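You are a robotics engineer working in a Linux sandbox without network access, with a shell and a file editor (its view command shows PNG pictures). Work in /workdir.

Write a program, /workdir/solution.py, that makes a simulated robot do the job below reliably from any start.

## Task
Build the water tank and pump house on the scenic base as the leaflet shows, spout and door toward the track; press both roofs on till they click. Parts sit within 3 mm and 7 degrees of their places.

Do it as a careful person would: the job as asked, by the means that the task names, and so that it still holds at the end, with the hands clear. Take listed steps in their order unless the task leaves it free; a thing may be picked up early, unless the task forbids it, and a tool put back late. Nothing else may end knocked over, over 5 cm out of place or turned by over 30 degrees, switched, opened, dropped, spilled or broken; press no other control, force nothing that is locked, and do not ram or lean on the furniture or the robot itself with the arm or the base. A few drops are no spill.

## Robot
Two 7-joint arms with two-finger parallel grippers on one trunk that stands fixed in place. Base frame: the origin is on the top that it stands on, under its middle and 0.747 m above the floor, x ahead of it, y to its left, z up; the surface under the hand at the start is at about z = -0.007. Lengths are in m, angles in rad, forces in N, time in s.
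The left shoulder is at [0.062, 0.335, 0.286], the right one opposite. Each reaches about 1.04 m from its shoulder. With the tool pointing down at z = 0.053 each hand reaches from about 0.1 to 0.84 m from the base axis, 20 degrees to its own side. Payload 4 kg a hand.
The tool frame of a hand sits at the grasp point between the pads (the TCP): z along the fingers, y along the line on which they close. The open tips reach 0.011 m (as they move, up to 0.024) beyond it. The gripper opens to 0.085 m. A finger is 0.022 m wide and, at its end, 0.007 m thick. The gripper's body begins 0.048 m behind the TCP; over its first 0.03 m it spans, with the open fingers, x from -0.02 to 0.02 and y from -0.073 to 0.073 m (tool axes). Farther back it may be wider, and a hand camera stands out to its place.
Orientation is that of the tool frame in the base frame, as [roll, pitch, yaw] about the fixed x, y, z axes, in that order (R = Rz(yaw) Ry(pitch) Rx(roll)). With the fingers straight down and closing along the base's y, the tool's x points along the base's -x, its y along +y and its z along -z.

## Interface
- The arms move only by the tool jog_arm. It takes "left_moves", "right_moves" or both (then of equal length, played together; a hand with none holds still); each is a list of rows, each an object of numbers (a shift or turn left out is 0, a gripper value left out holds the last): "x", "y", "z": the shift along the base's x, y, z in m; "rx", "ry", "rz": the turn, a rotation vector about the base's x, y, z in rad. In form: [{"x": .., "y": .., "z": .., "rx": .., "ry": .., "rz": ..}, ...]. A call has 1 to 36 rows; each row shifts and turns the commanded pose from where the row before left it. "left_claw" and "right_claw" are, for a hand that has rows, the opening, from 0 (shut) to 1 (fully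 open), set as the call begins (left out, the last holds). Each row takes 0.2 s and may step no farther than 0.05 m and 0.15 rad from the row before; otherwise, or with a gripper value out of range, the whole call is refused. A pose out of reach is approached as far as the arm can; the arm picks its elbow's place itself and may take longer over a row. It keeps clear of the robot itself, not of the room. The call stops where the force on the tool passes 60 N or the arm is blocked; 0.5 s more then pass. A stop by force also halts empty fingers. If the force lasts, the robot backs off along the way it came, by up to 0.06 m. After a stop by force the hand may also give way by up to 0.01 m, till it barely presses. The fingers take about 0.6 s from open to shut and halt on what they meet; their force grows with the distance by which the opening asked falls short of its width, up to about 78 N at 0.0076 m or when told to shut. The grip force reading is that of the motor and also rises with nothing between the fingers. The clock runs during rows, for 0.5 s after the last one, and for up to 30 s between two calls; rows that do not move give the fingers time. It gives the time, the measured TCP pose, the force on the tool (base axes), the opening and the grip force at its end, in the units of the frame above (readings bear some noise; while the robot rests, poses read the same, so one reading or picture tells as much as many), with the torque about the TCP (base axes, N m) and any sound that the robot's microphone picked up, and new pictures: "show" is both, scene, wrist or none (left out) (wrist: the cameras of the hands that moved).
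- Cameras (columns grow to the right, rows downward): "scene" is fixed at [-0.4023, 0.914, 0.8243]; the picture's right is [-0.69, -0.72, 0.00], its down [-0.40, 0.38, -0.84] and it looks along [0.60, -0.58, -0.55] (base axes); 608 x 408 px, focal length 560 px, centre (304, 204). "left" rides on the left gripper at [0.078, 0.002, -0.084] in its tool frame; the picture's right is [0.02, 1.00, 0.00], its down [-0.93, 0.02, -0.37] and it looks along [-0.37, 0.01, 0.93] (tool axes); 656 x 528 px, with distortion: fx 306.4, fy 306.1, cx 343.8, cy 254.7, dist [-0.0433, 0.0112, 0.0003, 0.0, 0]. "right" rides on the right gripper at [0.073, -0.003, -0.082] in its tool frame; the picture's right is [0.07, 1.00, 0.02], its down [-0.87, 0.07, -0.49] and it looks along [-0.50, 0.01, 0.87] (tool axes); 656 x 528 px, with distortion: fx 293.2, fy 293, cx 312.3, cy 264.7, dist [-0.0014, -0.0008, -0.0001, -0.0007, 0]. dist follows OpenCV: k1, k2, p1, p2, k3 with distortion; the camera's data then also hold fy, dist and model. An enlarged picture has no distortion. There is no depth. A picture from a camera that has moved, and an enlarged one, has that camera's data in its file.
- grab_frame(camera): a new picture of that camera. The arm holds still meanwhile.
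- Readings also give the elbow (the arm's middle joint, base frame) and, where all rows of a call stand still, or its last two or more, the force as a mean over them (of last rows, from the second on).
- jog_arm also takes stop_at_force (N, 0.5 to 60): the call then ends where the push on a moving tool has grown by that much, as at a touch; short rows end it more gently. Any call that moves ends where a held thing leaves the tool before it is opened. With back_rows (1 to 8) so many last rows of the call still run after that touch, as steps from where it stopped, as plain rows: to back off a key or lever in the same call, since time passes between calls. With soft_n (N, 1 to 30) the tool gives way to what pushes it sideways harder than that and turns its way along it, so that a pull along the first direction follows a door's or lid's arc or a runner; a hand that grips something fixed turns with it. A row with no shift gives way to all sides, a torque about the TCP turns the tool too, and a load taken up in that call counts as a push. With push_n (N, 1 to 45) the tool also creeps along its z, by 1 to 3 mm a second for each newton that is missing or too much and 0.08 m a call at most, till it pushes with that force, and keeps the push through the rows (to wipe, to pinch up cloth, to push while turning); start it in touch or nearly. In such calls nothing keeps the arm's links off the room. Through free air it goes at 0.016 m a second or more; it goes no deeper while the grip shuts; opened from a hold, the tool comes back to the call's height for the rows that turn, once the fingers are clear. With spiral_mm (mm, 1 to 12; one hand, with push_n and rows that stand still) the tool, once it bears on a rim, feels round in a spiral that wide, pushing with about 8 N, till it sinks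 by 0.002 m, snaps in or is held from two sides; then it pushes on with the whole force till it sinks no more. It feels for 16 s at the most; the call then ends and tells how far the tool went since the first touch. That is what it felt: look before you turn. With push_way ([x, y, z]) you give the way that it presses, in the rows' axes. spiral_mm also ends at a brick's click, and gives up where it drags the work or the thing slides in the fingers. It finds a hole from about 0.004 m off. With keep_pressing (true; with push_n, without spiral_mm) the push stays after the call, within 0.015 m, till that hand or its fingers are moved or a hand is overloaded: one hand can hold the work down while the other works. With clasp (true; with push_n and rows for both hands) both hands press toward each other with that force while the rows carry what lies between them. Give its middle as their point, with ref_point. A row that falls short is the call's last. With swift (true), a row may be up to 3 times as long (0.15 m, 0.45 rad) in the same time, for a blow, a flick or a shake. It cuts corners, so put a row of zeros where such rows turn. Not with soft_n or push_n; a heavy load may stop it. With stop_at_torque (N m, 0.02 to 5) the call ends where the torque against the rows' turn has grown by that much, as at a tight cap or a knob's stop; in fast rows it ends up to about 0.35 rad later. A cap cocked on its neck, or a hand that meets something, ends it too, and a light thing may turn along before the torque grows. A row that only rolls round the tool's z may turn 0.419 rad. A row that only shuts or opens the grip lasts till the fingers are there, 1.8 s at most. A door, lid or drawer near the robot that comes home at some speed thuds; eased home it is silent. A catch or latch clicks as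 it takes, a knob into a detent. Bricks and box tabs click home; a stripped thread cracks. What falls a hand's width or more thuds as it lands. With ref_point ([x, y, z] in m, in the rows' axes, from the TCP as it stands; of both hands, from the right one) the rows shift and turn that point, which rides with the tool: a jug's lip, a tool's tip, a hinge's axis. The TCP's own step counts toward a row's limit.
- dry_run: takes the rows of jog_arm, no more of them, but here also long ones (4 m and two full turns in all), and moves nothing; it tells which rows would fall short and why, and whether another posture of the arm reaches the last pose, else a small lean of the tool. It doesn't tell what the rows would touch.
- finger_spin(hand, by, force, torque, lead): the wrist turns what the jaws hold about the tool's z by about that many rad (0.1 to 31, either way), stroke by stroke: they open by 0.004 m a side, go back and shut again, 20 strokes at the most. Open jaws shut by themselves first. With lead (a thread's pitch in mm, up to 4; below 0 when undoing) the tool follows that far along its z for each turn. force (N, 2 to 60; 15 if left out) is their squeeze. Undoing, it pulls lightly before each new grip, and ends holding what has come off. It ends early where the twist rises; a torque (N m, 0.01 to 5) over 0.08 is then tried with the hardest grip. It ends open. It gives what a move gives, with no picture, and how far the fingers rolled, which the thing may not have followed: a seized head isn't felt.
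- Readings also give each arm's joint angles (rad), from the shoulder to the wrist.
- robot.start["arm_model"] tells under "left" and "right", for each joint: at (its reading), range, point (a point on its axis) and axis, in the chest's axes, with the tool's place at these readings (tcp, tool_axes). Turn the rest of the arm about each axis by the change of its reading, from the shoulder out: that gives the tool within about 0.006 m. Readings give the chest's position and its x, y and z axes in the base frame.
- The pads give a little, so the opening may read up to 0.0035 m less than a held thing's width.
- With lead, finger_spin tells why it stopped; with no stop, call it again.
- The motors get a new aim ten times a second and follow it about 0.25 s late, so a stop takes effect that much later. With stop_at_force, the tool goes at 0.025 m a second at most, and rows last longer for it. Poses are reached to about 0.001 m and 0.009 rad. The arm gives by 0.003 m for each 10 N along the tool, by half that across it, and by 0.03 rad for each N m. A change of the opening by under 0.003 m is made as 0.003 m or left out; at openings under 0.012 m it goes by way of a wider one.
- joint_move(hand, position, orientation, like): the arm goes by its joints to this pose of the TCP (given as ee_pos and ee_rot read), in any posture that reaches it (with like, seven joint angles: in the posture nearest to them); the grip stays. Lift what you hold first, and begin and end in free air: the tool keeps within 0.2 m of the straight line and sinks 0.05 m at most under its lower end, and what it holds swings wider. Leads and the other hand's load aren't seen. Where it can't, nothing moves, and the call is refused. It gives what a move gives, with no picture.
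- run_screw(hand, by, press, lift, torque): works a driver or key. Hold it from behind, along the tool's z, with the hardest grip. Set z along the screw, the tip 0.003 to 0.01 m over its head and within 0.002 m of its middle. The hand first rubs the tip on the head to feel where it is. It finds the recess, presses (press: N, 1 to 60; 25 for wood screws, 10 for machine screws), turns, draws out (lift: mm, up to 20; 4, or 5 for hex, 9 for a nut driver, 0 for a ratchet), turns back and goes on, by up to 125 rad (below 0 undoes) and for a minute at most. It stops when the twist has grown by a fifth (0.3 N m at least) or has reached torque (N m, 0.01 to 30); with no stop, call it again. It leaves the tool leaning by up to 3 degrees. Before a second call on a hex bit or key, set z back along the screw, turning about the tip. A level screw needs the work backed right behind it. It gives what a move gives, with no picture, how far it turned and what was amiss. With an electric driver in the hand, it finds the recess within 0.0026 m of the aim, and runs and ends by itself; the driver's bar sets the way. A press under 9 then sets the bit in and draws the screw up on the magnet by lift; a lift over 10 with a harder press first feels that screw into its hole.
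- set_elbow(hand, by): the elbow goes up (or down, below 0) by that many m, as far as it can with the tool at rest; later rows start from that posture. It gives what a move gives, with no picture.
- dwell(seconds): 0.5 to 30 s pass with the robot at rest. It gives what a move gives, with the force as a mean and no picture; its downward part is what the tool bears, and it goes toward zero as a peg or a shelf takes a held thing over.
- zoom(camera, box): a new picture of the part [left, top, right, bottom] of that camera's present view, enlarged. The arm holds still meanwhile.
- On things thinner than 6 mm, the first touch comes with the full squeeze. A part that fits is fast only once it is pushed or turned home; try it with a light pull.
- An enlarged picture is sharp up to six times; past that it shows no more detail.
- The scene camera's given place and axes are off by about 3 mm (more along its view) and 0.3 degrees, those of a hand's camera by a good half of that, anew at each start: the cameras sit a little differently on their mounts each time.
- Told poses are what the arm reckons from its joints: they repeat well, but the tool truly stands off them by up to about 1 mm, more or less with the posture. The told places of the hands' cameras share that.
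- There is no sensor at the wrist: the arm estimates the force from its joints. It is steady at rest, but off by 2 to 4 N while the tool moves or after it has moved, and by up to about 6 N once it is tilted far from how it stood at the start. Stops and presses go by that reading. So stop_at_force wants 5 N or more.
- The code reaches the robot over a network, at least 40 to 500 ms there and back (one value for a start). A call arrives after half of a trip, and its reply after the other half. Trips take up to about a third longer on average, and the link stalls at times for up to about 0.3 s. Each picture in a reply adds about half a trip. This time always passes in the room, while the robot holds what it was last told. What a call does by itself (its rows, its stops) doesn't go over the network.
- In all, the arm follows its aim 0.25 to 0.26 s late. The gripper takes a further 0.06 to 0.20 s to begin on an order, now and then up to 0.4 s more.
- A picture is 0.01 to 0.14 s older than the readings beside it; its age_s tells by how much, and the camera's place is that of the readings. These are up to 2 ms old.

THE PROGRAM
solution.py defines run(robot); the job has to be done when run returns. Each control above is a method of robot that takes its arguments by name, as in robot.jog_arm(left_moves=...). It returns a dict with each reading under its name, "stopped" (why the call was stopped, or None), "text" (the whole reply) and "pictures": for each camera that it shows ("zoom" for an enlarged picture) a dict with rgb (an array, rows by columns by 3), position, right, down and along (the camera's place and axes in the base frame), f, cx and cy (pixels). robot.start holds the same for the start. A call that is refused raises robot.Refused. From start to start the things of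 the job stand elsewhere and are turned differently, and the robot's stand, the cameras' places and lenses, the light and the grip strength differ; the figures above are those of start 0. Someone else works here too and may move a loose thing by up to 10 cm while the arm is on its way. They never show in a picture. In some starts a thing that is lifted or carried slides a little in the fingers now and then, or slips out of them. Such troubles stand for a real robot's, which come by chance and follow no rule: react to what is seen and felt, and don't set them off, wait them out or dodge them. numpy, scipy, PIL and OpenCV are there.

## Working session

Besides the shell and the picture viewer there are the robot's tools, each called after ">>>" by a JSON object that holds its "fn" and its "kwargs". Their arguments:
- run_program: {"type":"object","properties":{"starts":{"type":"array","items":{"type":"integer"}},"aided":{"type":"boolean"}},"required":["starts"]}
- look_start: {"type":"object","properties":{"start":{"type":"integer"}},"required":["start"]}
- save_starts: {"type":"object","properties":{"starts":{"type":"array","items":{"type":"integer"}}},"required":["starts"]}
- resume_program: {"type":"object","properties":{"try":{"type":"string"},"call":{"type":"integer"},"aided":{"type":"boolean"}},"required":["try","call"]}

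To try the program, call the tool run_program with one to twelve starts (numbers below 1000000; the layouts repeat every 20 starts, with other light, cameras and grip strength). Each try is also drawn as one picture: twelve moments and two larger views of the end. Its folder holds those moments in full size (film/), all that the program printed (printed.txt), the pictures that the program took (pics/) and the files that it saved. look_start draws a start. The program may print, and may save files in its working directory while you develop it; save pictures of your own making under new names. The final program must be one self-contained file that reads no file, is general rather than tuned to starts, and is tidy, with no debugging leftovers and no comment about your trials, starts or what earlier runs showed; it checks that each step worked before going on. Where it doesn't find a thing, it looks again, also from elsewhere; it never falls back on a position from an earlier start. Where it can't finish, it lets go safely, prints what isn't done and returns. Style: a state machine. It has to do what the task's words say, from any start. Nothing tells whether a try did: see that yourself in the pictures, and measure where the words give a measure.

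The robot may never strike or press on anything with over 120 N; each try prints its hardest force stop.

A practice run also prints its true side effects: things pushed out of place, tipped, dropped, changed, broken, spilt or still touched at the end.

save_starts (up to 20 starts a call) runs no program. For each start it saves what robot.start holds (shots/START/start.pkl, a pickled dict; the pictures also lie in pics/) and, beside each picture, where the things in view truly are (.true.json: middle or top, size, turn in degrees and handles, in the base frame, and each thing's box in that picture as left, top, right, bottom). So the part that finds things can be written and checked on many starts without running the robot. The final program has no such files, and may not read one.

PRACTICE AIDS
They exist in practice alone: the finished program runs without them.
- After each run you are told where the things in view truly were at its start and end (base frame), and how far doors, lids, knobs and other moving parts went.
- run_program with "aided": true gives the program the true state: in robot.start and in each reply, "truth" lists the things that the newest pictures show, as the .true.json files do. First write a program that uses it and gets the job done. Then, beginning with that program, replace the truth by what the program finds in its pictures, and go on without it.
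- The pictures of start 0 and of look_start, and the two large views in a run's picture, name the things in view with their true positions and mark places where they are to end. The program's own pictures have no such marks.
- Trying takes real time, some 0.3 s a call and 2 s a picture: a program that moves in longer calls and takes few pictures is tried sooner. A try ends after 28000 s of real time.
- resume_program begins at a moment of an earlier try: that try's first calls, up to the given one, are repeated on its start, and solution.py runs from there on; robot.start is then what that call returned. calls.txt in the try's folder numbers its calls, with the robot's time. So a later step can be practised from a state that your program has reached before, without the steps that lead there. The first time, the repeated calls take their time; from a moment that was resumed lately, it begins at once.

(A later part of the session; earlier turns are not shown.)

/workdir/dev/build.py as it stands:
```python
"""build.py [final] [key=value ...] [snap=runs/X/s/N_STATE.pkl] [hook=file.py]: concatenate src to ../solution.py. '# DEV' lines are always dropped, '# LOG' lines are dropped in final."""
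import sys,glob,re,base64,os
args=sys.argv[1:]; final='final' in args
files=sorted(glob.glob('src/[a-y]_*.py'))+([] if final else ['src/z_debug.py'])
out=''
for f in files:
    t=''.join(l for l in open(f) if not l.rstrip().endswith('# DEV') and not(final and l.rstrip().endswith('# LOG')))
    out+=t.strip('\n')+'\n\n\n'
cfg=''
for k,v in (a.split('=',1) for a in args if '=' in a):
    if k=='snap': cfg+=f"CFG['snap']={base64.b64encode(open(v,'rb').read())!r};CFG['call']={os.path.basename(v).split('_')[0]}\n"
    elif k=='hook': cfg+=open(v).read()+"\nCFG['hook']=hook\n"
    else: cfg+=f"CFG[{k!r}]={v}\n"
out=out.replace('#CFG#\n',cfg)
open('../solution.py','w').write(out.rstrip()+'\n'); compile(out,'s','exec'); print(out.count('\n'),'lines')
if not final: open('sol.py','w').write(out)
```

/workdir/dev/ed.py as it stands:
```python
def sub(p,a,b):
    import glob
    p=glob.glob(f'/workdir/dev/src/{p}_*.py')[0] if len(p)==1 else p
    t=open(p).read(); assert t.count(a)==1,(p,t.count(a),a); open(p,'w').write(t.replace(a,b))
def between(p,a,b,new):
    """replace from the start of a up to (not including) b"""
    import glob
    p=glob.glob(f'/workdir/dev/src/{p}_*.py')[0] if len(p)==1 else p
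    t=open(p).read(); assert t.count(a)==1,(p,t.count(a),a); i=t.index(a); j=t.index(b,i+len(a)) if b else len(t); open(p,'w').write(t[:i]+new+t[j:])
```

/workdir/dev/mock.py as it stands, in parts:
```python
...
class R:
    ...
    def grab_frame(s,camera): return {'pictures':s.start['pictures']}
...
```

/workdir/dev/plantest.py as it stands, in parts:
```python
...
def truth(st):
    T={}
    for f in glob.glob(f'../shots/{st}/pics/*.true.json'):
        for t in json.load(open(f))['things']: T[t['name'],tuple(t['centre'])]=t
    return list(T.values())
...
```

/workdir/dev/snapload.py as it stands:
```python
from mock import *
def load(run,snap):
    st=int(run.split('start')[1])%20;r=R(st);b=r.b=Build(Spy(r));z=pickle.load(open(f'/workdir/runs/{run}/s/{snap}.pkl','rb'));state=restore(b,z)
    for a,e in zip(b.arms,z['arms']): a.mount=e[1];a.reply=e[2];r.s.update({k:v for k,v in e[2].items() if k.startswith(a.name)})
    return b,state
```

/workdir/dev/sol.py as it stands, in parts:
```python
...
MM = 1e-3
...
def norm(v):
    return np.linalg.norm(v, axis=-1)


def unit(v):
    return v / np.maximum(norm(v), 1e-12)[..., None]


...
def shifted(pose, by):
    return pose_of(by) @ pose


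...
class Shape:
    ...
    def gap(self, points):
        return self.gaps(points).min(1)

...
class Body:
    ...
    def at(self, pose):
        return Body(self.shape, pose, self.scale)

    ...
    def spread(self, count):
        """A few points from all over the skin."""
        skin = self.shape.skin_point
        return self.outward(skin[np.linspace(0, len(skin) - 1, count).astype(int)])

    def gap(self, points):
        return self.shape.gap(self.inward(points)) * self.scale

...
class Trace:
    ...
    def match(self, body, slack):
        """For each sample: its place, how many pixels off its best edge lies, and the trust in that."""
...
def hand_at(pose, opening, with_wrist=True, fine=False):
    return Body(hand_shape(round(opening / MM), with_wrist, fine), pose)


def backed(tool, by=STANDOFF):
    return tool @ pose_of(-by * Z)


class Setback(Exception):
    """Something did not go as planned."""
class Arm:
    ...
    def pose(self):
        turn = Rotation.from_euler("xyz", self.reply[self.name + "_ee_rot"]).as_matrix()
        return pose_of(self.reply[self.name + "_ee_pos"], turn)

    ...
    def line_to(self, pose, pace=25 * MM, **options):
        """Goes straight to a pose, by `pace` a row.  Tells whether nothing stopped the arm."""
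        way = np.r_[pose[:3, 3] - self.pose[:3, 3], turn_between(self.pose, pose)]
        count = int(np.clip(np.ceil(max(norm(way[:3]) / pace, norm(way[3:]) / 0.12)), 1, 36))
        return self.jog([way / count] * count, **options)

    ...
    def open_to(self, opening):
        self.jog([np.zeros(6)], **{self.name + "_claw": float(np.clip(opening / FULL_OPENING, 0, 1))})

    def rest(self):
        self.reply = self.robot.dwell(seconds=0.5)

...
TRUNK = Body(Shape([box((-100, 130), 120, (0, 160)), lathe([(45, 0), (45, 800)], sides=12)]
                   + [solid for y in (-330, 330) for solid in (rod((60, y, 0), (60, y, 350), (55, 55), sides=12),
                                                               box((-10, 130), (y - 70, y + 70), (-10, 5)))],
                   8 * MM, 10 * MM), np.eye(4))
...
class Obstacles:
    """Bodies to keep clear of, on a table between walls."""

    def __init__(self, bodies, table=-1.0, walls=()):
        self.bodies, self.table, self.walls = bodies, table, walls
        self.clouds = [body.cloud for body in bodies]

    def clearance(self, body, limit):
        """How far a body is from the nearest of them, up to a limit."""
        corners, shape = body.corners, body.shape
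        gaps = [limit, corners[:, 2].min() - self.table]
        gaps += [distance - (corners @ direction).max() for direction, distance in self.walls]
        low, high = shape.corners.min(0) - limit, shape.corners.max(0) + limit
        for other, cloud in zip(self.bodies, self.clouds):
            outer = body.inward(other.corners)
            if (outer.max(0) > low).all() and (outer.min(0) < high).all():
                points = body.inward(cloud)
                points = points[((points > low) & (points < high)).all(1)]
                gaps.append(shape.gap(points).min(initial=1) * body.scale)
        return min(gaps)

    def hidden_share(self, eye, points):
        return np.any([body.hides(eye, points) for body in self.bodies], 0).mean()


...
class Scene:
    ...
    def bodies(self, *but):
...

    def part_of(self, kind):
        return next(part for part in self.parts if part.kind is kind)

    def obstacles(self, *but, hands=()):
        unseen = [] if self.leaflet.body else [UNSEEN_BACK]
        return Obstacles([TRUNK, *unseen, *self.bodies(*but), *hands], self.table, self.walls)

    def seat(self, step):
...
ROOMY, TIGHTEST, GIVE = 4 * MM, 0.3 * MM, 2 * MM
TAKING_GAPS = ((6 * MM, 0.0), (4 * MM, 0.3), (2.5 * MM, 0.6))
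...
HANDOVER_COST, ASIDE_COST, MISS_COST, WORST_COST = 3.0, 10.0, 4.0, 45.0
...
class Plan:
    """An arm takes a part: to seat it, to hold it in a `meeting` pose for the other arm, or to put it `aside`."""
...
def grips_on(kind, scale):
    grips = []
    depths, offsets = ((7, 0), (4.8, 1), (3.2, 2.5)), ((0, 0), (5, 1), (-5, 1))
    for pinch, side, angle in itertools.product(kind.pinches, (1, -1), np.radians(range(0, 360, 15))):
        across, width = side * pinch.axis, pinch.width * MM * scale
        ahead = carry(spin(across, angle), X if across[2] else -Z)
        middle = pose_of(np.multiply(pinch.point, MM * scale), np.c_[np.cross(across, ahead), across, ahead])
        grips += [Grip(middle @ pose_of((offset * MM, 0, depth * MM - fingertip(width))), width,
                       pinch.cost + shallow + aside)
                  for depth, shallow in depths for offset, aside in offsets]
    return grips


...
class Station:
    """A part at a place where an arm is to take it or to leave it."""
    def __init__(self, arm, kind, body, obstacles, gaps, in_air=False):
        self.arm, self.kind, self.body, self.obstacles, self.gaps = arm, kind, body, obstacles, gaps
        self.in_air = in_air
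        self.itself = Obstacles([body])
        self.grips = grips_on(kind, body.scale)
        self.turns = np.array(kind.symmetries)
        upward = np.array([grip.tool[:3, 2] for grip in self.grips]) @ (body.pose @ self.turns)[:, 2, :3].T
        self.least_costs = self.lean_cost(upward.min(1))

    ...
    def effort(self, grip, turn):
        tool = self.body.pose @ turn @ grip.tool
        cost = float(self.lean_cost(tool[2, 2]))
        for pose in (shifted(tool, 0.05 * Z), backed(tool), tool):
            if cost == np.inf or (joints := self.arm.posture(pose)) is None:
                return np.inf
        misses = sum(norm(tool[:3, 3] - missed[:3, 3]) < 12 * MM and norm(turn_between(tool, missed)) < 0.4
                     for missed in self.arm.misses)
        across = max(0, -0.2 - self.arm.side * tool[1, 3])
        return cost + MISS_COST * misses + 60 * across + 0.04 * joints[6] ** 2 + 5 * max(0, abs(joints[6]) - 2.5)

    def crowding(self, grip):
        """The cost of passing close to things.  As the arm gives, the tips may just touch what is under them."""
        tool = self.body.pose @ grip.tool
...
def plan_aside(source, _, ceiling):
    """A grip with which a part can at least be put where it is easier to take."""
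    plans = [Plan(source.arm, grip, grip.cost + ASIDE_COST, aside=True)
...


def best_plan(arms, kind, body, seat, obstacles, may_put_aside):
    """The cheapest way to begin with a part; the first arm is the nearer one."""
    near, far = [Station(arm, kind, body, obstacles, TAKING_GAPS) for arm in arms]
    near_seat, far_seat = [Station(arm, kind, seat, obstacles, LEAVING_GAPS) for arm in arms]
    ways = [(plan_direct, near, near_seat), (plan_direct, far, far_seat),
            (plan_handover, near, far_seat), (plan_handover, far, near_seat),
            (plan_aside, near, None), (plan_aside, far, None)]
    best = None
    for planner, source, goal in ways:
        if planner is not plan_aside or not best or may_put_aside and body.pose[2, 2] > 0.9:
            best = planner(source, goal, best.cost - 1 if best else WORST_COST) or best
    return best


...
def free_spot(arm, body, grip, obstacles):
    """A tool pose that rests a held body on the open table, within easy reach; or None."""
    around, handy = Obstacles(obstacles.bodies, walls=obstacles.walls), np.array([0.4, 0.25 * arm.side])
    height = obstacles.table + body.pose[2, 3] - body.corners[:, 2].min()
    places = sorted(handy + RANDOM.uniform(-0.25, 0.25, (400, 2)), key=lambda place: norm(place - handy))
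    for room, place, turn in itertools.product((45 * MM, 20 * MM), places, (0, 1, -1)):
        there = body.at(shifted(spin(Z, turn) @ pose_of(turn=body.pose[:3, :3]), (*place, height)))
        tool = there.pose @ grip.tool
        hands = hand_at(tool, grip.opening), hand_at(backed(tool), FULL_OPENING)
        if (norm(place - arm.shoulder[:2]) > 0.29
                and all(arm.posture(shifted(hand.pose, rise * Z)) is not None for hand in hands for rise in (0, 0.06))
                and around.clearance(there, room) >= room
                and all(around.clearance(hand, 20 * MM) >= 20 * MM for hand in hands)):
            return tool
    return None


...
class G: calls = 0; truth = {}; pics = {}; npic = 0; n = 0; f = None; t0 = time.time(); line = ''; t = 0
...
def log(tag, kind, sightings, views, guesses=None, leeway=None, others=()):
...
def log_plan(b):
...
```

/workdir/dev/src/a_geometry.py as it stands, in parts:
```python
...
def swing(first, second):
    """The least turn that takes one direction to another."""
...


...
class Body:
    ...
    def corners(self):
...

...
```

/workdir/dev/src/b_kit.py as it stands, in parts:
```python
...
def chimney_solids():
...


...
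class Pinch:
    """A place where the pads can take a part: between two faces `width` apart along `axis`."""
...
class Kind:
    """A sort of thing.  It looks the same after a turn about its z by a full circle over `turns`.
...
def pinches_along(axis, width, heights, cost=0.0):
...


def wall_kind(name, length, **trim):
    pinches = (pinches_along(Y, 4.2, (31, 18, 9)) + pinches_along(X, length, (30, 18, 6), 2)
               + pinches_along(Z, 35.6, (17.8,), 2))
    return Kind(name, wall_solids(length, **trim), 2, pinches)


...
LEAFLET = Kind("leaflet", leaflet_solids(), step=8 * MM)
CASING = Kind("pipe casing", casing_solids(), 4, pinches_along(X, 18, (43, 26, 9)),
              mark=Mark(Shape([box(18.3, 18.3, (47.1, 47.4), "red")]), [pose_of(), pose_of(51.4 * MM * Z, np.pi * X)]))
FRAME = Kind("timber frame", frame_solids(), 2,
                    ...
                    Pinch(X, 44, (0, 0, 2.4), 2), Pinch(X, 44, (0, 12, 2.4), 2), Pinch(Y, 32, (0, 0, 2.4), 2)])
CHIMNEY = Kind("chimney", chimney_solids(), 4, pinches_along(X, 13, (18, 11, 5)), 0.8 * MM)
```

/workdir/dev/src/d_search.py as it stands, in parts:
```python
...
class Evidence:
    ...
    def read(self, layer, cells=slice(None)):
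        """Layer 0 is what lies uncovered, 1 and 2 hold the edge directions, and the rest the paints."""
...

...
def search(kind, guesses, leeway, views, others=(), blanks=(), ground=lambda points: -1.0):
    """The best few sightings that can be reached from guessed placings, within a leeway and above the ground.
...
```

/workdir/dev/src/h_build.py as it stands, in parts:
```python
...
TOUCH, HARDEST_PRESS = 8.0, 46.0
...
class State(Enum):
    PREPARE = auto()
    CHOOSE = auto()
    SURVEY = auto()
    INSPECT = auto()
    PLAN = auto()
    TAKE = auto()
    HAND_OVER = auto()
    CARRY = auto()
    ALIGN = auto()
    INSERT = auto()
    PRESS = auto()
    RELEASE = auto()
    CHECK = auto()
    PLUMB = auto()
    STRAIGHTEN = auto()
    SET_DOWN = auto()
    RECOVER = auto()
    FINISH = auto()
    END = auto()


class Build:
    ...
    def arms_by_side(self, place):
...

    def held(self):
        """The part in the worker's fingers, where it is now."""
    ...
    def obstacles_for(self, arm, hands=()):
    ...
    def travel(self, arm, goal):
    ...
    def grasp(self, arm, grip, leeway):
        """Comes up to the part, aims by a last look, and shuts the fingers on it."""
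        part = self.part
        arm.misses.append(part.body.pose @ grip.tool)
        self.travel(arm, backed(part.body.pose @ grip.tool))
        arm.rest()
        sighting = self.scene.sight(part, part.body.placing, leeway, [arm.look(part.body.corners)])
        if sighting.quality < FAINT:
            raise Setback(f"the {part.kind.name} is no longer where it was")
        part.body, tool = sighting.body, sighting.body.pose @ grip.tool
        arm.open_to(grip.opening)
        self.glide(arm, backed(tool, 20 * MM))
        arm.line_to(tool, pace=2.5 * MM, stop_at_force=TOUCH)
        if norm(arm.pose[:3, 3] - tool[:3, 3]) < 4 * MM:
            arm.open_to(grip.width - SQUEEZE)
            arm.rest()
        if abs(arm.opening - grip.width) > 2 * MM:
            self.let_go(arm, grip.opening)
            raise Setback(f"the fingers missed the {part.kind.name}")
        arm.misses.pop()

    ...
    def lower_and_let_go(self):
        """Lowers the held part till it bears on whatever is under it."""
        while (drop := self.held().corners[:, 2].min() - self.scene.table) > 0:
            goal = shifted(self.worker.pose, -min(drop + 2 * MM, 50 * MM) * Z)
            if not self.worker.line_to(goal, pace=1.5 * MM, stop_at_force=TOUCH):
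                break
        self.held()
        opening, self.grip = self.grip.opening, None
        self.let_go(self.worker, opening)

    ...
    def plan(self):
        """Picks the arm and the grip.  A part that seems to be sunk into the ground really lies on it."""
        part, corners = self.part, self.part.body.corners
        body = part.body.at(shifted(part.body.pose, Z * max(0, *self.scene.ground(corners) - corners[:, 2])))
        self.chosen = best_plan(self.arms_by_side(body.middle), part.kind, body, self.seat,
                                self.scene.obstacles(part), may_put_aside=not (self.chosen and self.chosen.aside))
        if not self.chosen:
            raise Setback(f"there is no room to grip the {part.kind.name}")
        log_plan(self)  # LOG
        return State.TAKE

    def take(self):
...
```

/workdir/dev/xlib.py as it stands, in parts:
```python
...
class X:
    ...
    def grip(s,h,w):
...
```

```bash
cd /workdir/dev; grep -n -A6 "^def casing_solids" src/b_kit.py; cat > /tmp/e2.py <<'EOF'
from ed import *
sub('b','''    pinches = (pinches_along(Y, 4.2, (31, 18, 9)) + pinches_along(X, length, (30, 18, 6), 2)
               + pinches_along(Z, 35.6, (17.8,), 2))
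''','''    diagonals = np.array([(length, 0, 35.2), (-length, 0, 35.2)])
    pinches = (pinches_along(Y, 4.2, (31, 18, 9)) + pinches_along(X, length, (30, 18, 6), 2)
               + [Pinch(Z, 35.6, (end * (length / 2 - 5), 0, 17.8), 2 + 2 * abs(end)) for end in (0, -1, 1)]
               + [Pinch(unit(diagonal), norm(diagonal), (0, 0, 18), 4) for diagonal in diagonals])
''')
sub('b','''4, pinches_along(X, 18, (43, 26, 9)),
''','''4, pinches_along(X, 18, (43, 26, 9)) + pinches_along(Z, 51.4, (25.7,), 3),
''')
sub('b','''CHIMNEY = Kind("chimney", chimney_solids(), 4, pinches_along(X, 13, (18, 11, 5)), 0.8 * MM)''',
'''CHIMNEY = Kind("chimney", chimney_solids(), 4,
               pinches_along(X, 13, (18, 11, 5)) + pinches_along(Z, 22.8, (11.4,), 3), 0.8 * MM)''')
sub('g','''X if across[2] else -Z)''','''Y if across[2] else -Z)''')
sub('g','''((0, 0), (5, 1), (-5, 1))''','''((0, 0), (5, 1), (-5, 1), (8, 5), (-8, 5))''')
EOF
./py /tmp/e2.py; python build.py limit=6000; for j in 63 125 40 67 54 56 145 38 130; do ./py fallen.py $j 1000 150; done
```

```text
73:def casing_solids():
74-    return [block(18.1, 18.1, (0, 51.4), "red", foot=0.8)]
75-
76-
77-def frame_solids():
78-    posts = [block(4.7, 4.4, (8, 47), "timber", at=(0, y)) for y in (-23.6, 0, 23.6)]
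79-    return [block(9, 52, (0, 9), "timber", foot=0.8), block(5, 52, (46, 52), "timber", head=0.8), *posts]
2315 lines
two-window wall 63:59°=NONE 30s
two-window wall 125:57°=21 20s
end wall 40:57°=14 9s
end wall 67:90°=8 3s
pipe casing 54:90°=10 6s
pipe casing 56:90°=6 1s
pipe casing 145:81°=NONE 8s
end wall 38:90°=15 4s
end wall 130:54°=15 11s
```

```bash
cd /workdir/dev; cat > /tmp/e3.py <<'EOF'
from ed import *
sub('b','''    diagonals = np.array([(length, 0, 35.2), (-length, 0, 35.2)])
''','''    diagonal = np.array([length, 0, 35.2])
''')
sub('b','''               + [Pinch(Z, 35.6, (end * (length / 2 - 5), 0, 17.8), 2 + 2 * abs(end)) for end in (0, -1, 1)]
               + [Pinch(unit(diagonal), norm(diagonal), (0, 0, 18), 4) for diagonal in diagonals])
''','''               + [Pinch(Z, 35.6, (0, 0, 17.8), 2), Pinch(Z, 35.6, (length / 2 - 5, 0, 17.8), 4),
                  Pinch(unit(diagonal), norm(diagonal), (0, 0, 18), 4)])
''')
sub('f','''    """Bodies to keep clear of, on a table between walls."""

    def __init__(self, bodies, table=-1.0, walls=()):
        self.bodies, self.table, self.walls = bodies, table, walls
''','''    """Bodies to keep clear of, on a table between walls.  The `loose` ones among them topple at a touch."""

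    def __init__(self, bodies, table=-1.0, walls=(), loose=()):
        self.bodies, self.table, self.walls, self.loose = bodies, table, walls, loose
''')
sub('f','''        return Obstacles([TRUNK, *unseen, *self.bodies(*but), *hands], self.table, self.walls)
''','''        loose = [part.body for part in self.loose_parts(*but)]
        return Obstacles([TRUNK, *unseen, *self.bodies(*but), *hands], self.table, self.walls, loose)
''')
sub('f','''    def part_of(self, kind):''','''    def loose_parts(self, *but):
        return [part for part in self.parts if part.body and not part.seated_by and part not in but]

    def part_of(self, kind):''')
sub('g','''        self.itself = Obstacles([body])
''','''        self.itself, self.neighbours = Obstacles([body]), Obstacles(obstacles.loose)
''')
sub('g','''            return np.inf
        hidden = self.obstacles.hidden_share((tool @ self.arm.mount)[:3, 3], self.body.spread(12))
        return 0.4 * ((ROOMY - gap) / MM) ** 2 + 0.2 * ((ROOMY - shut_gap) / MM) ** 2 + 0.5 * hidden
''','''            return np.inf
        arrivals = (hand_at(shifted(backed(tool), up * Z), grip.opening) for up in (60 * MM, 0))
        if all(self.obstacles.clearance(hand, 2 * ROOMY) < 2 * ROOMY for hand in arrivals):
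            return np.inf
        loose_gap = self.neighbours.clearance(hand_at(tool, grip.opening), ROOMY - MM) + MM
        hidden = self.obstacles.hidden_share((tool @ self.arm.mount)[:3, 3], self.body.spread(12))
        return (np.subtract(ROOMY, (gap, shut_gap, loose_gap)) / MM) ** 2 @ (0.4, 0.2, 1.5) + 0.5 * hidden
''')
sub('g','''or not best or may_put_aside and body.pose[2, 2] > 0.9:''','''or not best or may_put_aside:''')
sub('g','''itertools.product((45 * MM, 20 * MM), places''','''itertools.product((75 * MM, 45 * MM, 20 * MM), places''')
sub('h','''        self.chosen = best_plan(self.arms_by_side(body.middle), part.kind, body, self.seat,
                                self.scene.obstacles(part), may_put_aside=not (self.chosen and self.chosen.aside))
''','''        may_put_aside = (body.pose[2, 2] > 0.9 or self.setbacks > 2) and not (self.chosen and self.chosen.aside)
        self.chosen = best_plan(self.arms_by_side(body.middle), part.kind, body, self.seat,
                                self.scene.obstacles(part), may_put_aside)
''')
sub('h','''        part = self.part
        arm.misses.append(part.body.pose @ grip.tool)
        self.travel(arm, backed(part.body.pose @ grip.tool))
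''','''        part, tool = self.part, self.part.body.pose @ grip.tool
        arm.misses.append(tool)
        if self.obstacles_for(arm).clearance(hand_at(backed(tool), arm.opening), 2 * ROOMY) < 2 * ROOMY:
            arm.open_to(grip.opening)
        self.travel(arm, backed(tool))
''')
EOF
./py /tmp/e3.py; python build.py limit=6000; cat > replan.py <<'EOF'
"""replan.py RUN:SNAP...: what the planner picks now at a PLAN snapshot"""
from snapload import *
for a in sys.argv[1:]:
    for aside in (True,False):
        b,st=load(*a.split(':'));t=time.time();G.line=''
        if not aside: b.chosen=Plan(None,None,0,aside=True)
        try: print(a,b.plan(),G.line,'%.0fs'%(time.time()-t))
        except Setback as e: print(a,e)
        if 'ASIDE' not in G.line: break
EOF
./py replan.py 026_start1008:573_PLAN 026_start1008:617_PLAN 026_start1012:541_PLAN 026_start1012:570_PLAN
```

```text
2326 lines
026_start1008:573_PLAN State.TAKE  | r c12.2 w32+12 z23 o0 t0 ASIDE 45s
026_start1008:573_PLAN State.TAKE  | r c17.2 w4+5 z28 o0 t0 41s
026_start1008:617_PLAN State.TAKE  | r c19.5 w48+12 z13 o7 t90 HANDOVER 28s
026_start1012:541_PLAN State.TAKE  | r c11.6 w4+12 z25 o4 t30 ASIDE 28s
026_start1012:541_PLAN State.TAKE  | r c11.6 w4+12 z25 o4 t30 ASIDE 27s
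026_start1012:570_PLAN State.TAKE  | r c9.5 w32+12 z6 o5 t90 HANDOVER 8s
```

```bash
cd /workdir/dev; cat > /tmp/e4.py <<'EOF'
from ed import *
sub('h','''    PLAN = auto()
''','''    PLAN = auto()
    MAKE_ROOM = auto()
''')
sub('h','''        if not self.chosen:
            raise Setback(f"there is no room to grip the {part.kind.name}")
        log_plan(self)  # LOG
        return State.TAKE
''','''        self.chosen and log_plan(self)  # LOG
        return State.TAKE if self.chosen else State.MAKE_ROOM

    def make_room(self):
        """Sets out to put aside a loose neighbour of a part that the fingers cannot get at."""
        gaps = {part: part.body.gap(self.part.body.cloud).min() for part in self.scene.loose_parts(self.part)}
        for part in sorted((part for part in gaps if gaps[part] < 25 * MM), key=gaps.get):
            source = Station(self.worker, part.kind, part.body, self.scene.obstacles(part), TAKING_GAPS)
            if plan := plan_aside(source, None, WORST_COST):
                self.part, self.chosen = part, plan
                log_plan(self)  # LOG
                return State.TAKE
        raise Setback(f"there is no room to grip the {self.part.kind.name}")
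''')
EOF
./py /tmp/e4.py; cd ../runs; awk '/^TAKE call 541/{f=1} /^SET_DOWN/{f=0} f' 026_start1012/log.txt | cut -c1-150; for r in 02[56]_*; do echo -n "$r: "; awk '/^[A-Z]/{k=$0} k~/^TAKE.*wall/ && /\[ 0.  0. 40.\]/{for(i=1;i<=NF;i++) if($i~/^[wg][0-9]/) printf "%s ",$i}' $r/log.txt; echo; done; grep -c "^SET_DOWN.*wall" */log.txt | grep -v ":0"
```

```text
TAKE call 541 t=1079 real=1942 end wall
    542 joi r   -> [ 208.  -417.6   84.6] F[-2.4  0.5  2.1] w84.8 g0   
  m225 sight end wall g1 p174+1 q=0.81 0.81 0.81 0.81 moved [ 1.  -0.8 -0.2] [-0.1 -0.  -0.3] err [ 1.6 -0.6  1.2] yaw -0.1 tilt 0/0
    545 jog r  right_claw=0.19 -> [ 207.9 -417.5   84.9] F[-2.6  0.4  2.1] w15.5 g0   
    546 jog r [ -8.    8.7 -21.6] stop_at_force=12.00 -> [ 198.8 -408.1   63.7] F[-1.4 -0.9  2.7] w15.5 g0   
    547 jog r [ -5.4   6.8 -17.8] stop_at_force=8.00 -> [ 193.5 -401.5   45.8] F[-1.3 -0.2  3.1] w15.5 g0   
    548 jog r  right_claw=0.00 -> [ 193.4 -401.4   45.7] F[-1.3 -0.1  3.1] w4.5 g45   
    550 jog r [ 0.  0. 40.] stop_at_force=12.00 -> [ 194.  -401.5   86.4] F[-1.2  0.   0.1] w4.5 g46   
025_start1001: w4.3 g85 w4.3 g85 w4.3 g84 w4.3 g85 
025_start1002: w4.5 g50 w4.5 g50 w4.5 g49 w4.5 g50 
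025_start1004: w4.4 g36 w4.4 g36 w4.4 g36 w4.4 g36 
025_start1006: w4.4 g78 w4.4 g79 w4.4 g78 w4.4 g78 w4.4 g78 
025_start1010: w4.0 g70 w4.0 g70 w4.0 g69 w4.0 g70 
025_start1013: w4.5 g63 w4.5 g63 w4.5 g63 w4.5 g63 
025_start1015: w4.1 g61 w4.1 g61 w4.1 g61 w30.3 g28 w30.3 g32 
025_start1019: w4.2 g66 w4.2 g66 w4.2 g66 w4.2 g66 
026_start1003: w4.6 g56 w4.6 g55 w4.6 g56 w4.6 g55 
026_start1005: w4.4 g74 w4.4 g74 w4.4 g74 w4.4 g75 
026_start1007: w4.6 g81 w4.6 g82 w4.6 g81 w4.6 g80 
026_start1008: w4.4 g88 w4.4 g88 w2.9 g86 
026_start1009: w4.4 g46 w4.4 g46 w4.4 g46 w4.4 g46 
026_start1012: w0.0 g39 w4.5 g46 w4.5 g46 w4.5 g45 w4.5 g46 
026_start1014: w4.1 g62 w4.1 g64 w4.1 g63 w4.1 g62 
026_start1018: w4.4 g62 w4.4 g63 w4.4 g62 w4.4 g62 
012_start12/log.txt:3
012_start15/log.txt:2
012_start17/log.txt:2
014_start11/log.txt:1
014_start13/log.txt:1
014_start16/log.txt:1
014_start19/log.txt:3
015_start10/log.txt:2
015_start115/log.txt:1
015_start117/log.txt:3
016_start109/log.txt:2
016_start112/log.txt:2
016_start114/log.txt:1
020_start900357/log.txt:2
025_start1015/log.txt:1
026_start1012/log.txt:1
```

```bash
cd /workdir/runs; for r in $(grep -l "^SET_DOWN" 01[4-9]*/log.txt 02*/log.txt); do awk -v r=${r%/*} '/^  # [lr] c/{p=$0} /^SET_DOWN/{f=1;k=$6" "$7;d=""} f==1&&/jog/&&d==""{match($0,/\[[^]]*\]/);d=substr($0,RSTART,RLENGTH); d=d ($0~/in row/?" STOP":" nostop")} f&&/sight/&&index($0,k" g")&&$0!~/ g1 /{t=$NF} f&&/^PLAN/{print r,k,p,d,"->",t;f=0}' $r; done | cut -c1-130
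```

```text
014_start11 end wall   # r c7.7 w4+12 z23 o3 t15 ASIDE [ 0.   0.  10.8] nostop -> 1/0
014_start13 pipe casing   # l c5.3 w18+12 z43 o7 t90 HANDOVER [  0.    0.  -27.5] STOP -> 90/90
014_start13 two-window wall   # l c17.2 w36+12 z18 o3 t90 ASIDE [ 0.   0.  80.8] nostop -> 90/90
014_start16 end wall   # r c7.6 w4+12 z24 o4 t30 ASIDE [  0.    0.  -27.2] STOP -> 0/0
014_start19 two-window wall   # r c6.6 w4+12 z18 o8 t90 ASIDE [0.  0.  9.7] nostop -> 91/0
014_start19 end wall   # r c3.9 w4+12 z23 o0 t0 [ 0.  0. 50.] nostop -> 91/0
014_start19 end wall   # r c15.3 w36+8 z18 o6 t90 ASIDE [ 0.   0.  21.6] nostop -> 88/53
015_start10 end wall   # r c7.7 w4+12 z25 o7 t15 ASIDE [0.  0.  8.1] nostop -> 90/90
015_start10 end wall   # r c7.6 w4+12 z24 o4 t30 ASIDE [ -0.3  -0.2 -14.3] nostop -> 92/90
015_start115 end wall   # r c9.6 w32+12 z24 o4 t30 ASIDE [  0.    0.  -26.9] STOP -> 0/0
015_start117 door wall   # r c9.7 w44+12 z24 o4 t30 ASIDE [ 0.   0.  22.1] nostop -> 1/0
015_start117 end wall   # r c7.6 w4+12 z25 o4 t30 ASIDE [  0.    0.  -26.7] STOP -> 0/0
015_start117 end wall   # r c9.6 w32+12 z24 o4 t30 ASIDE [0.  0.  7.3] nostop -> 85/90
016_start109 end wall   # r c6.7 w4+12 z24 o2 t15 ASIDE [ 0.   0.  11.1] nostop -> 0/0
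016_start109 end wall   # r c6.7 w4+12 z24 o2 t15 ASIDE [  0.    0.  -26.7] nostop -> 91/90
016_start112 end wall   # r c7.6 w4+12 z25 o4 t30 ASIDE [  0.    0.  -27.2] STOP -> 1/1
016_start112 end wall   # r c7.6 w4+12 z25 o4 t30 ASIDE [  0.    0.  -26.9] nostop -> 90/90
016_start114 end wall   # r c7.6 w4+12 z25 o4 t30 ASIDE [0.  0.  4.2] nostop -> 1/0
020_start900357 door wall   # r c13.8 w44+12 z23 o4 t30 ASIDE [ 0.   0.  23.1] nostop -> 92/90
020_start900357 end wall   # r c13.6 w32+12 z23 o4 t30 ASIDE [0.  0.  8.2] nostop -> 1/1
021_start900105 ladder    # l c15.9 w13+12 z92 o3 t90 ASIDE [  0.    0.  -26.6] nostop -> 
025_start1015 end wall   # r c13.6 w32+12 z24 o4 t30 ASIDE [  0.    0.  -26.3] nostop -> 90/90
025_start1015 chimney    # r c12.0 w13+12 z19 o5 t105 ASIDE [  0.    0.  -27.1] STOP -> 90/90
026_start1012 end wall   # r c11.6 w4+12 z25 o4 t30 ASIDE [  0.    0.  -26.2] STOP -> 90/90
```

```bash
cd /workdir/runs; cat > /tmp/sd.py <<'EOF'
import glob,re,sys
for r in sorted(glob.glob(sys.argv[1]+'/log.txt')):
    L=open(r).read().splitlines();plan=''
    for i,l in enumerate(L):
        if re.match(r'  # [lr] c',l): plan=l
        if l.startswith('SET_DOWN') and 'wall' in l and re.search(r' t(0|15|30) ASIDE',plan):
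            j=next((j for j in range(i,len(L)) if 'claw' in L[j]),None)
            if not j: continue
            f=lambda s:re.search(r'-> \[(.*?)\] F\[(.*?)\]',s).groups()
            z=[(float(f(L[k])[0].split()[2]),float(f(L[k])[1].split()[2])) for k in (j-2,j-1,j) if '->' in L[k]]
            e=next((k for k in range(j,len(L)) if L[k].startswith('PLAN')),len(L))
            t=[x.split()[-1] for x in L[j:e] if ' sight '+l.split(' ',5)[-1] in x and ' g1 ' not in x]
            print(r[:-8].replace('_start',' '),plan[6:-6],'STOP' if 'in row' in L[j-1] else '    ',z,f(L[j])[0].split()[:2],t[-1:])
EOF
python /tmp/sd.py '0[12]*'
```

```text
012 12 c7.6 w4+12 z25 o4 t30 STOP [(61.8, -1.6), (37.2, 1.1), (37.1, -0.1)] ['411.', '-396.4'] ['1/1']
012 12 c9.6 w32+12 z24 o4 t30 STOP [(60.6, -4.0), (36.8, -0.3), (36.7, -0.8)] ['398.1', '-380.5'] ['0/0']
012 15 c7.6 w4+12 z25 o4 t30 STOP [(36.6, 6.3), (36.7, 0.7), (36.6, 0.1)] ['413.5', '-311.5'] ['0/0']
012 15 c9.6 w32+12 z24 o4 t30 STOP [(58.6, 0.6), (36.0, 1.0), (35.9, 0.5)] ['420.8', '-310.4'] ['0/0']
012 17 c7.6 w4+12 z25 o4 t30 STOP [(59.2, -0.5), (35.4, 0.6), (35.4, 0.1)] ['396.6', '-319.1'] ['1/1']
012 17 c9.6 w32+12 z24 o4 t30 STOP [(57.2, 2.8), (34.3, 3.2), (34.3, 2.9)] ['391.', '-423.4'] ['0/0']
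014 11 c7.7 w4+12 z23 o3 t15      [(72.8, 3.4), (45.8, 1.1), (45.8, 0.9)] ['432.8', '-375.9'] ['1/0']
014 16 c7.6 w4+12 z24 o4 t30 STOP [(60.9, -0.7), (37.4, 1.0), (37.3, 0.5)] ['342.4', '-443.7'] ['0/0']
015 10 c7.7 w4+12 z25 o7 t15 STOP [(67.8, 1.3), (44.7, 0.4), (44.7, 0.1)] ['436.', '-255.2'] ['90/90']
015 10 c7.6 w4+12 z24 o4 t30 STOP [(65.5, 0.4), (41.0, 2.1), (40.9, 1.6)] ['434.4', '-225.3'] ['92/90']
015 115 c9.6 w32+12 z24 o4 t30 STOP [(58.2, -1.7), (35.0, -1.4), (34.9, -1.7)] ['431.4', '-273.1'] ['0/0']
015 117 c9.7 w44+12 z24 o4 t30 STOP [(57.7, -0.4), (34.9, 2.5), (34.8, 1.7)] ['456.2', '-386.4'] ['1/0']
015 117 c7.6 w4+12 z25 o4 t30 STOP [(59.7, 1.2), (37.8, 3.6), (38.0, 3.0)] ['395.5', '-365.5'] ['0/0']
015 117 c9.6 w32+12 z24 o4 t30 STOP [(57.9, 1.5), (36.5, 1.7), (36.4, 1.0)] ['393.3', '-469.3'] ['85/90']
016 109 c6.7 w4+12 z24 o2 t15      [(66.3, 0.0), (39.5, 0.9), (39.4, 0.9)] ['442.7', '-223.8'] ['0/0']
016 109 c6.7 w4+12 z24 o2 t15      [(65.7, 0.3), (40.7, 4.4), (40.6, 0.6)] ['453.8', '-257.'] ['91/90']
016 112 c7.6 w4+12 z25 o4 t30 STOP [(63.9, 0.9), (38.8, 0.5), (38.7, 0.3)] ['395.4', '-394.3'] ['1/1']
016 112 c7.6 w4+12 z25 o4 t30      [(63.5, 0.8), (38.2, 5.0), (38.1, -0.3)] ['389.5', '-343.9'] ['90/90']
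016 114 c7.6 w4+12 z25 o4 t30 STOP [(56.1, -1.3), (36.5, 0.3), (36.4, -0.1)] ['441.7', '-289.'] ['1/0']
020 900357 c13.8 w44+12 z23 o4 t30 STOP [(58.8, 0.5), (34.8, 1.4), (34.8, 1.0)] ['414.9', '-348.7'] ['92/90']
020 900357 c13.6 w32+12 z23 o4 t30      [(36.5, 16.7), (34.0, 19.4), (33.8, 1.2)] ['380.8', '-479.3'] ['1/1']
025 1015 c13.6 w32+12 z24 o4 t30      [(58.3, 1.3), (33.9, 8.5), (33.9, 3.3)] ['436.3', '-296.2'] ['90/90']
026 1012 c11.6 w4+12 z25 o4 t30 STOP [(61.1, 1.1), (39.8, 3.7), (39.8, 3.2)] ['434.5', '-363.9'] ['90/90']
```

```bash
cd /workdir/dev; grep -n -A5 "^def swing" src/a_geometry.py; cat > /tmp/e5.py <<'EOF'
from ed import *
sub('h','''        while (drop := self.held().corners[:, 2].min() - self.scene.table) > 0:
            goal = shifted(self.worker.pose, -min(drop + 2 * MM, 50 * MM) * Z)
''','''        while (drop := self.held().corners[:, 2].min() - self.scene.table) > 0:
            goal = shifted(self.worker.pose, -min(drop + 7 * MM, 50 * MM) * Z)
''')
sub('g','''    around, handy = Obstacles(obstacles.bodies, walls=obstacles.walls), np.array([0.4, 0.25 * arm.side])
''','''    around, handy = Obstacles(obstacles.bodies, walls=obstacles.walls), np.array([0.4, 0.25 * arm.side])
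    if body.pose[2, 2] > 0.98:
        body = body.at(swing(body.pose[:3, 2], Z) @ body.pose)
''')
EOF
./py /tmp/e5.py; python build.py limit=6000 verbose=1 stop=11 snap=../runs/026_start1012/s/550_SET_DOWN.pkl; cat > /tmp/d2.py <<'EOF'
from snapload import *
for run in ('026_start1012','025_start1015','020_start900357','015_start10','015_start117','016_start112'):
  for f in sorted(glob.glob(f'/workdir/runs/{run}/s/*SET_DOWN.pkl')):
    z=pickle.load(open(f,'rb'));P=z['resting'][1];print(run,f[-16:-13],np.degrees(P[2,:2]))
EOF
./py /tmp/d2.py
```

```text
65:def swing(first, second):
66-    """The least turn that takes one direction to another."""
67-    return pose_of(turn=Rotation.align_vectors([second], [first])[0].as_matrix())
68-
69-
70-def span(low, high, step):
2341 lines
026_start1012 550 [ 0.2 -0.1]
025_start1015 512 [-0.1 -0.3]
025_start1015 698 [-57.3   0.1]
020_start900357 430 [0.  0.2]
020_start900357 590 [-0.1 -0.1]
015_start10 480 [0.1 0. ]
015_start10 567 [0.3 0.1]
015_start117 432 [-0.1 -0.1]
015_start117 589 [-0.1  0.2]
015_start117 652 [0.2 0.3]
016_start112 464 [0.  0.1]
016_start112 523 [-0.2  0.3]
```

>>> {"fn": "resume_program", "kwargs": {"try": "026_start1012", "call": 550, "aided": true}}

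```text
start 1012: the program ran to its end; ended at 1270 s after 71 calls; force stops 0; side effects: none; picture: runs/027_start1012/film.png
truly, at the start (base frame, m): scenic base middle [0.332, -0.063, 0.02], turned -105.0 degrees; red pipe casing middle [0.378, 0.373, 0.018], turned -77.0 degrees; timber frame middle [0.358, 0.331, 0.024], turned 75.0 degrees; timber frame middle [0.345, 0.283, 0.024], turned 75.0 degrees; tank platform middle [0.446, 0.282, 0.005], turned 14.0 degrees; water tank middle [0.401, 0.125, 0.022], turned -68.0 degrees; white model ladder middle [0.316, 0.171, 0.048], turned -105.0 degrees; door wall middle [0.249, -0.264, 0.016], turned -158.0 degrees; two-window wall middle [0.21, -0.262, 0.016], turned -100.0 degrees; end wall middle [0.209, -0.335, 0.016], turned -112.0 degrees; end wall middle [0.186, -0.394, 0.016], turned -49.0 degrees; brick chimney middle [0.232, -0.227, 0.01], turned -83.0 degrees; round green roof middle [0.423, 0.193, 0.013], turned -179.0 degrees; grey gabled roof middle [0.311, -0.273, 0.011], turned -14.0 degrees; water stop leaflet middle [0.533, -0.083, 0.125], turned -103.0 degrees; water tank parts board middle [0.379, 0.235, 0.0], turned -105.0 degrees
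truly, at the end (base frame, m): scenic base middle [0.332, -0.063, 0.02], turned -105.0 degrees; red pipe casing middle [0.362, -0.007, 0.038], turned -105.0 degrees; timber frame middle [0.356, -0.028, 0.038], turned -105.0 degrees; timber frame middle [0.367, 0.014, 0.038], turned -104.0 degrees; tank platform middle [0.361, -0.007, 0.065], turned -104.0 degrees; water tank middle [0.352, -0.005, 0.091], turned -103.0 degrees; white model ladder middle [0.352, -0.044, 0.062], turned -105.0 degrees; door wall middle [0.316, -0.133, 0.03], turned 76.0 degrees; two-window wall middle [0.352, -0.142, 0.03], turned 76.0 degrees; end wall middle [0.34, -0.114, 0.03], turned -14.0 degrees; end wall middle [0.328, -0.161, 0.03], turned 165.0 degrees; brick chimney middle [0.232, -0.227, 0.01], turned -83.0 degrees; round green roof middle [0.361, -0.007, 0.124], turned 145.0 degrees; grey gabled roof middle [0.311, -0.273, 0.011], turned -14.0 degrees; pump house parts board middle [0.242, -0.322, 0.003], turned -110.0 degrees; water stop leaflet middle [0.533, -0.083, 0.125], turned -103.0 degrees
end wall | r c9.7 w32+12 z6 o5 t90 HANDOVER | miss 2.5 | miss 0.4 | short 0.3 | check q0.73 [ 0.2 -0.   0. ] 0.6
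debug stop 
real 169 s, cpu 20 s, 16 pictures, 178 MB
```

```bash
cd /workdir/dev; cat > /tmp/hk.py <<'EOF'
def hook(b, state):
    a=b.worker
    def tr(tag):
        r=a.robot.grab_frame(camera=a.name);t=min(G.truth['end wall'],key=lambda t:norm(t['centre']-a.pose[:3,3]))
        print(tag,np.array(t['centre'])*1e3,t['tilt'],a.pose[:3,3]*1e3,a.force,'%.1f'%(a.opening*1e3));return t['tilt']
    tool=free_spot(a,b.resting,b.grip,b.obstacles_for(a));b.travel(a,shifted(tool,15*MM*Z));tr('hover');print(b.scene.table,b.held().middle*1e3)
    for k in range(6):
        a.line_to(shifted(a.pose,-22*MM*Z),pace=1.5*MM,stop_at_force=TOUCH);tr('down')
        a.open_to(b.grip.width+3*MM);a.rest();tr('half')
        a.open_to(b.grip.opening);a.rest()
        if tr('open')>10: break
        a.open_to(0);a.rest();a.line_to(shifted(a.pose,15*MM*Z))
    raise KeyboardInterrupt
EOF
python build.py limit=6000 hook=/tmp/hk.py snap=../runs/026_start1012/s/550_SET_DOWN.pkl; sed -n 1,6p ../runs/027_start1012/log.txt | cut -c1-140
```

```text
2354 lines
SET_DOWN call 554 t=0 real=5 end wall
    555 joi r   -> [ 412.1 -395.7   61.7] F[-1.9  1.   3.7] w4.5 g45   
    556 jog r [  0.    0.  -31.9] stop_at_force=8.00 -> [ 411.9 -395.6   40.1] F[-0.7 -0.9  3.2] w4.5 g46  in row 20 (right hand): the force
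    557 jog r  right_claw=0.19 -> [ 411.9 -395.6   40. ] F[-0.8 -1.   2.7] w16.0 g0   
    558 jog r [ -6.5 -21.7  38.9]  -> [ 404.9 -417.5   79. ] F[-1.2  2.1  1.9] w16.0 g0   
CHOOSE call 558 t=1129 real=17 end wall
```

>>> {"fn": "resume_program", "kwargs": {"try": "026_start1012", "call": 550, "aided": true}}

```text
start 1012: the program ran to its end; ended at 1144 s after 26 calls; force stops 0; side effects: wall end b is still touched; picture: runs/028_start1012/film.png
truly, at the start (base frame, m): scenic base middle [0.332, -0.063, 0.02], turned -105.0 degrees; red pipe casing middle [0.378, 0.373, 0.018], turned -77.0 degrees; timber frame middle [0.358, 0.331, 0.024], turned 75.0 degrees; timber frame middle [0.345, 0.283, 0.024], turned 75.0 degrees; tank platform middle [0.446, 0.282, 0.005], turned 14.0 degrees; water tank middle [0.401, 0.125, 0.022], turned -68.0 degrees; white model ladder middle [0.316, 0.171, 0.048], turned -105.0 degrees; door wall middle [0.249, -0.264, 0.016], turned -158.0 degrees; two-window wall middle [0.21, -0.262, 0.016], turned -100.0 degrees; end wall middle [0.209, -0.335, 0.016], turned -112.0 degrees; end wall middle [0.186, -0.394, 0.016], turned -49.0 degrees; brick chimney middle [0.232, -0.227, 0.01], turned -83.0 degrees; round green roof middle [0.423, 0.193, 0.013], turned -179.0 degrees; grey gabled roof middle [0.311, -0.273, 0.011], turned -14.0 degrees; water stop leaflet middle [0.533, -0.083, 0.125], turned -103.0 degrees; water tank parts board middle [0.379, 0.235, 0.0], turned -105.0 degrees
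truly, at the end (base frame, m): scenic base middle [0.332, -0.063, 0.02], turned -105.0 degrees; red pipe casing middle [0.362, -0.007, 0.038], turned -105.0 degrees; timber frame middle [0.356, -0.028, 0.038], turned -105.0 degrees; timber frame middle [0.367, 0.014, 0.038], turned -104.0 degrees; tank platform middle [0.361, -0.007, 0.065], turned -104.0 degrees; water tank middle [0.352, -0.005, 0.091], turned -103.0 degrees; white model ladder middle [0.352, -0.043, 0.062], turned -105.0 degrees; door wall middle [0.316, -0.133, 0.03], turned 76.0 degrees; end wall middle [0.34, -0.114, 0.03], turned -14.0 degrees; end wall middle [0.418, -0.386, 0.01], turned -106.0 degrees; brick chimney middle [0.232, -0.227, 0.01], turned -83.0 degrees; round green roof middle [0.361, -0.007, 0.124], turned 144.0 degrees; grey gabled roof middle [0.311, -0.273, 0.011], turned -14.0 degrees; pump house parts board middle [0.242, -0.322, 0.003], turned -110.0 degrees; water tank parts board middle [0.379, 0.235, 0.0], turned -105.0 degrees; water stop leaflet middle [0.533, -0.083, 0.125], turned -103.0 degrees
hover [ 414. -385.   23.] 1 [ 411.2 -395.5   52.1] [-0.6 -0.1  3.1] 4.5
-0.009621250411880944 [ 413.8 -386.9   23.5]
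down [ 414. -386.   10.] 1 [ 411.7 -396.    39.9] [-0.8 -0.8  4.2] 4.5
half [ 414. -385.   10.] 0 [ 411.7 -395.9   39.8] [-0.8 -0.7  3.9] 8.0
open [ 414. -385.   10.] 0 [ 411.7 -395.9   39.8] [-0.8 -0.7  3.8] 16.0
down [ 415. -385.   10.] 1 [ 412.  -395.9   39.7] [-2.4  0.3  2.8] 4.5
half [ 416. -386.   10.] 5 [ 412.  -395.8   39.6] [-2.6  0.3  2.5] 8.0
open [ 418. -386.   10.] 12 [ 412.  -395.9   39.6] [-2.5  0.3  2.6] 16.0
debug stop 
real 30 s, cpu 2 s, 0 pictures, 116 MB
```

```bash
cd /workdir/dev; cat > /tmp/e6.py <<'EOF'
from ed import *
sub('g','''    if body.pose[2, 2] > 0.98:
        body = body.at(swing(body.pose[:3, 2], Z) @ body.pose)
''','')
EOF
./py /tmp/e6.py; python build.py limit=6000 verbose=1 stop=11 setbacks=4 snap=../runs/026_start1008/s/617_PLAN.pkl
```

```text
2340 lines
```

>>> {"fn": "resume_program", "kwargs": {"try": "026_start1008", "call": 617, "aided": true}}

```text
start 1008: the program ran to its end; ended at 1533 s after 94 calls; force stops 0; side effects: the hand isn't clear of tower tub; wall end b was dropped, not set down; picture: runs/029_start1008/film.png
truly, at the start (base frame, m): scenic base middle [0.35, 0.032, 0.025], turned -87.0 degrees; red pipe casing middle [0.216, 0.331, 0.028], turned 36.0 degrees; timber frame middle [0.253, 0.414, 0.029], turned 93.0 degrees; timber frame middle [0.238, 0.376, 0.029], turned 94.0 degrees; tank platform middle [0.331, 0.41, 0.009], turned 165.0 degrees; water tank middle [0.339, 0.32, 0.027], turned -64.0 degrees; white model ladder middle [0.263, 0.249, 0.052], turned -87.0 degrees; door wall middle [0.295, -0.222, 0.02], turned 156.0 degrees; two-window wall middle [0.349, -0.217, 0.02], turned 90.0 degrees; end wall middle [0.301, -0.304, 0.02], turned -127.0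 degrees; end wall middle [0.312, -0.318, 0.02], turned 48.0 degrees; brick chimney middle [0.366, -0.311, 0.014], turned -21.0 degrees; round green roof middle [0.35, 0.254, 0.018], turned 97.0 degrees; grey gabled roof middle [0.401, -0.233, 0.016], turned -47.0 degrees; water stop leaflet middle [0.566, 0.096, 0.129], turned -82.0 degrees; water tank parts board middle [0.303, 0.329, 0.004], turned -87.0 degrees
truly, at the end (base frame, m): scenic base middle [0.35, 0.032, 0.025], turned -87.0 degrees; red pipe casing middle [0.361, 0.094, 0.042], turned 3.0 degrees; timber frame middle [0.362, 0.072, 0.042], turned -87.0 degrees; timber frame middle [0.36, 0.116, 0.042], turned -86.0 degrees; tank platform middle [0.361, 0.094, 0.069], turned 94.0 degrees; water tank middle [0.352, 0.093, 0.095], turned -85.0 degrees; white model ladder middle [0.363, 0.056, 0.066], turned -87.0 degrees; door wall middle [0.356, -0.04, 0.034], turned -87.0 degrees; two-window wall middle [0.393, -0.037, 0.034], turned 93.0 degrees; end wall middle [0.373, -0.014, 0.034], turned -177.0 degrees; end wall middle [0.45, 0.065, -0.001], turned -166.0 degrees; brick chimney middle [0.365, -0.311, 0.014], turned -19.0 degrees; round green roof middle [0.361, 0.094, 0.128], turned 71.0 degrees; grey gabled roof middle [0.398, -0.232, 0.016], turned -46.0 degrees; water stop leaflet middle [0.568, 0.096, 0.129], turned -81.0 degrees; pump house parts board middle [0.345, -0.262, 0.008], turned -92.0 degrees
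hand_over: stopped (right hand): the held thing left the tool; the commanded pose is now the measured one
take: the fingers missed the end wall
take: the fingers missed the end wall
take: the fingers missed the end wall
debug stop  | r c19.5 w48+12 z13 o7 t90 HANDOVER | l c25.6 w36+12 z18 o17 t90 ASIDE | l c28.2 w36+12 z18 o17 t90 ASIDE | l c31.3 w36+12 z18 o17 t90 ASIDE
real 484 s, cpu 278 s, 25 pictures, 258 MB
```

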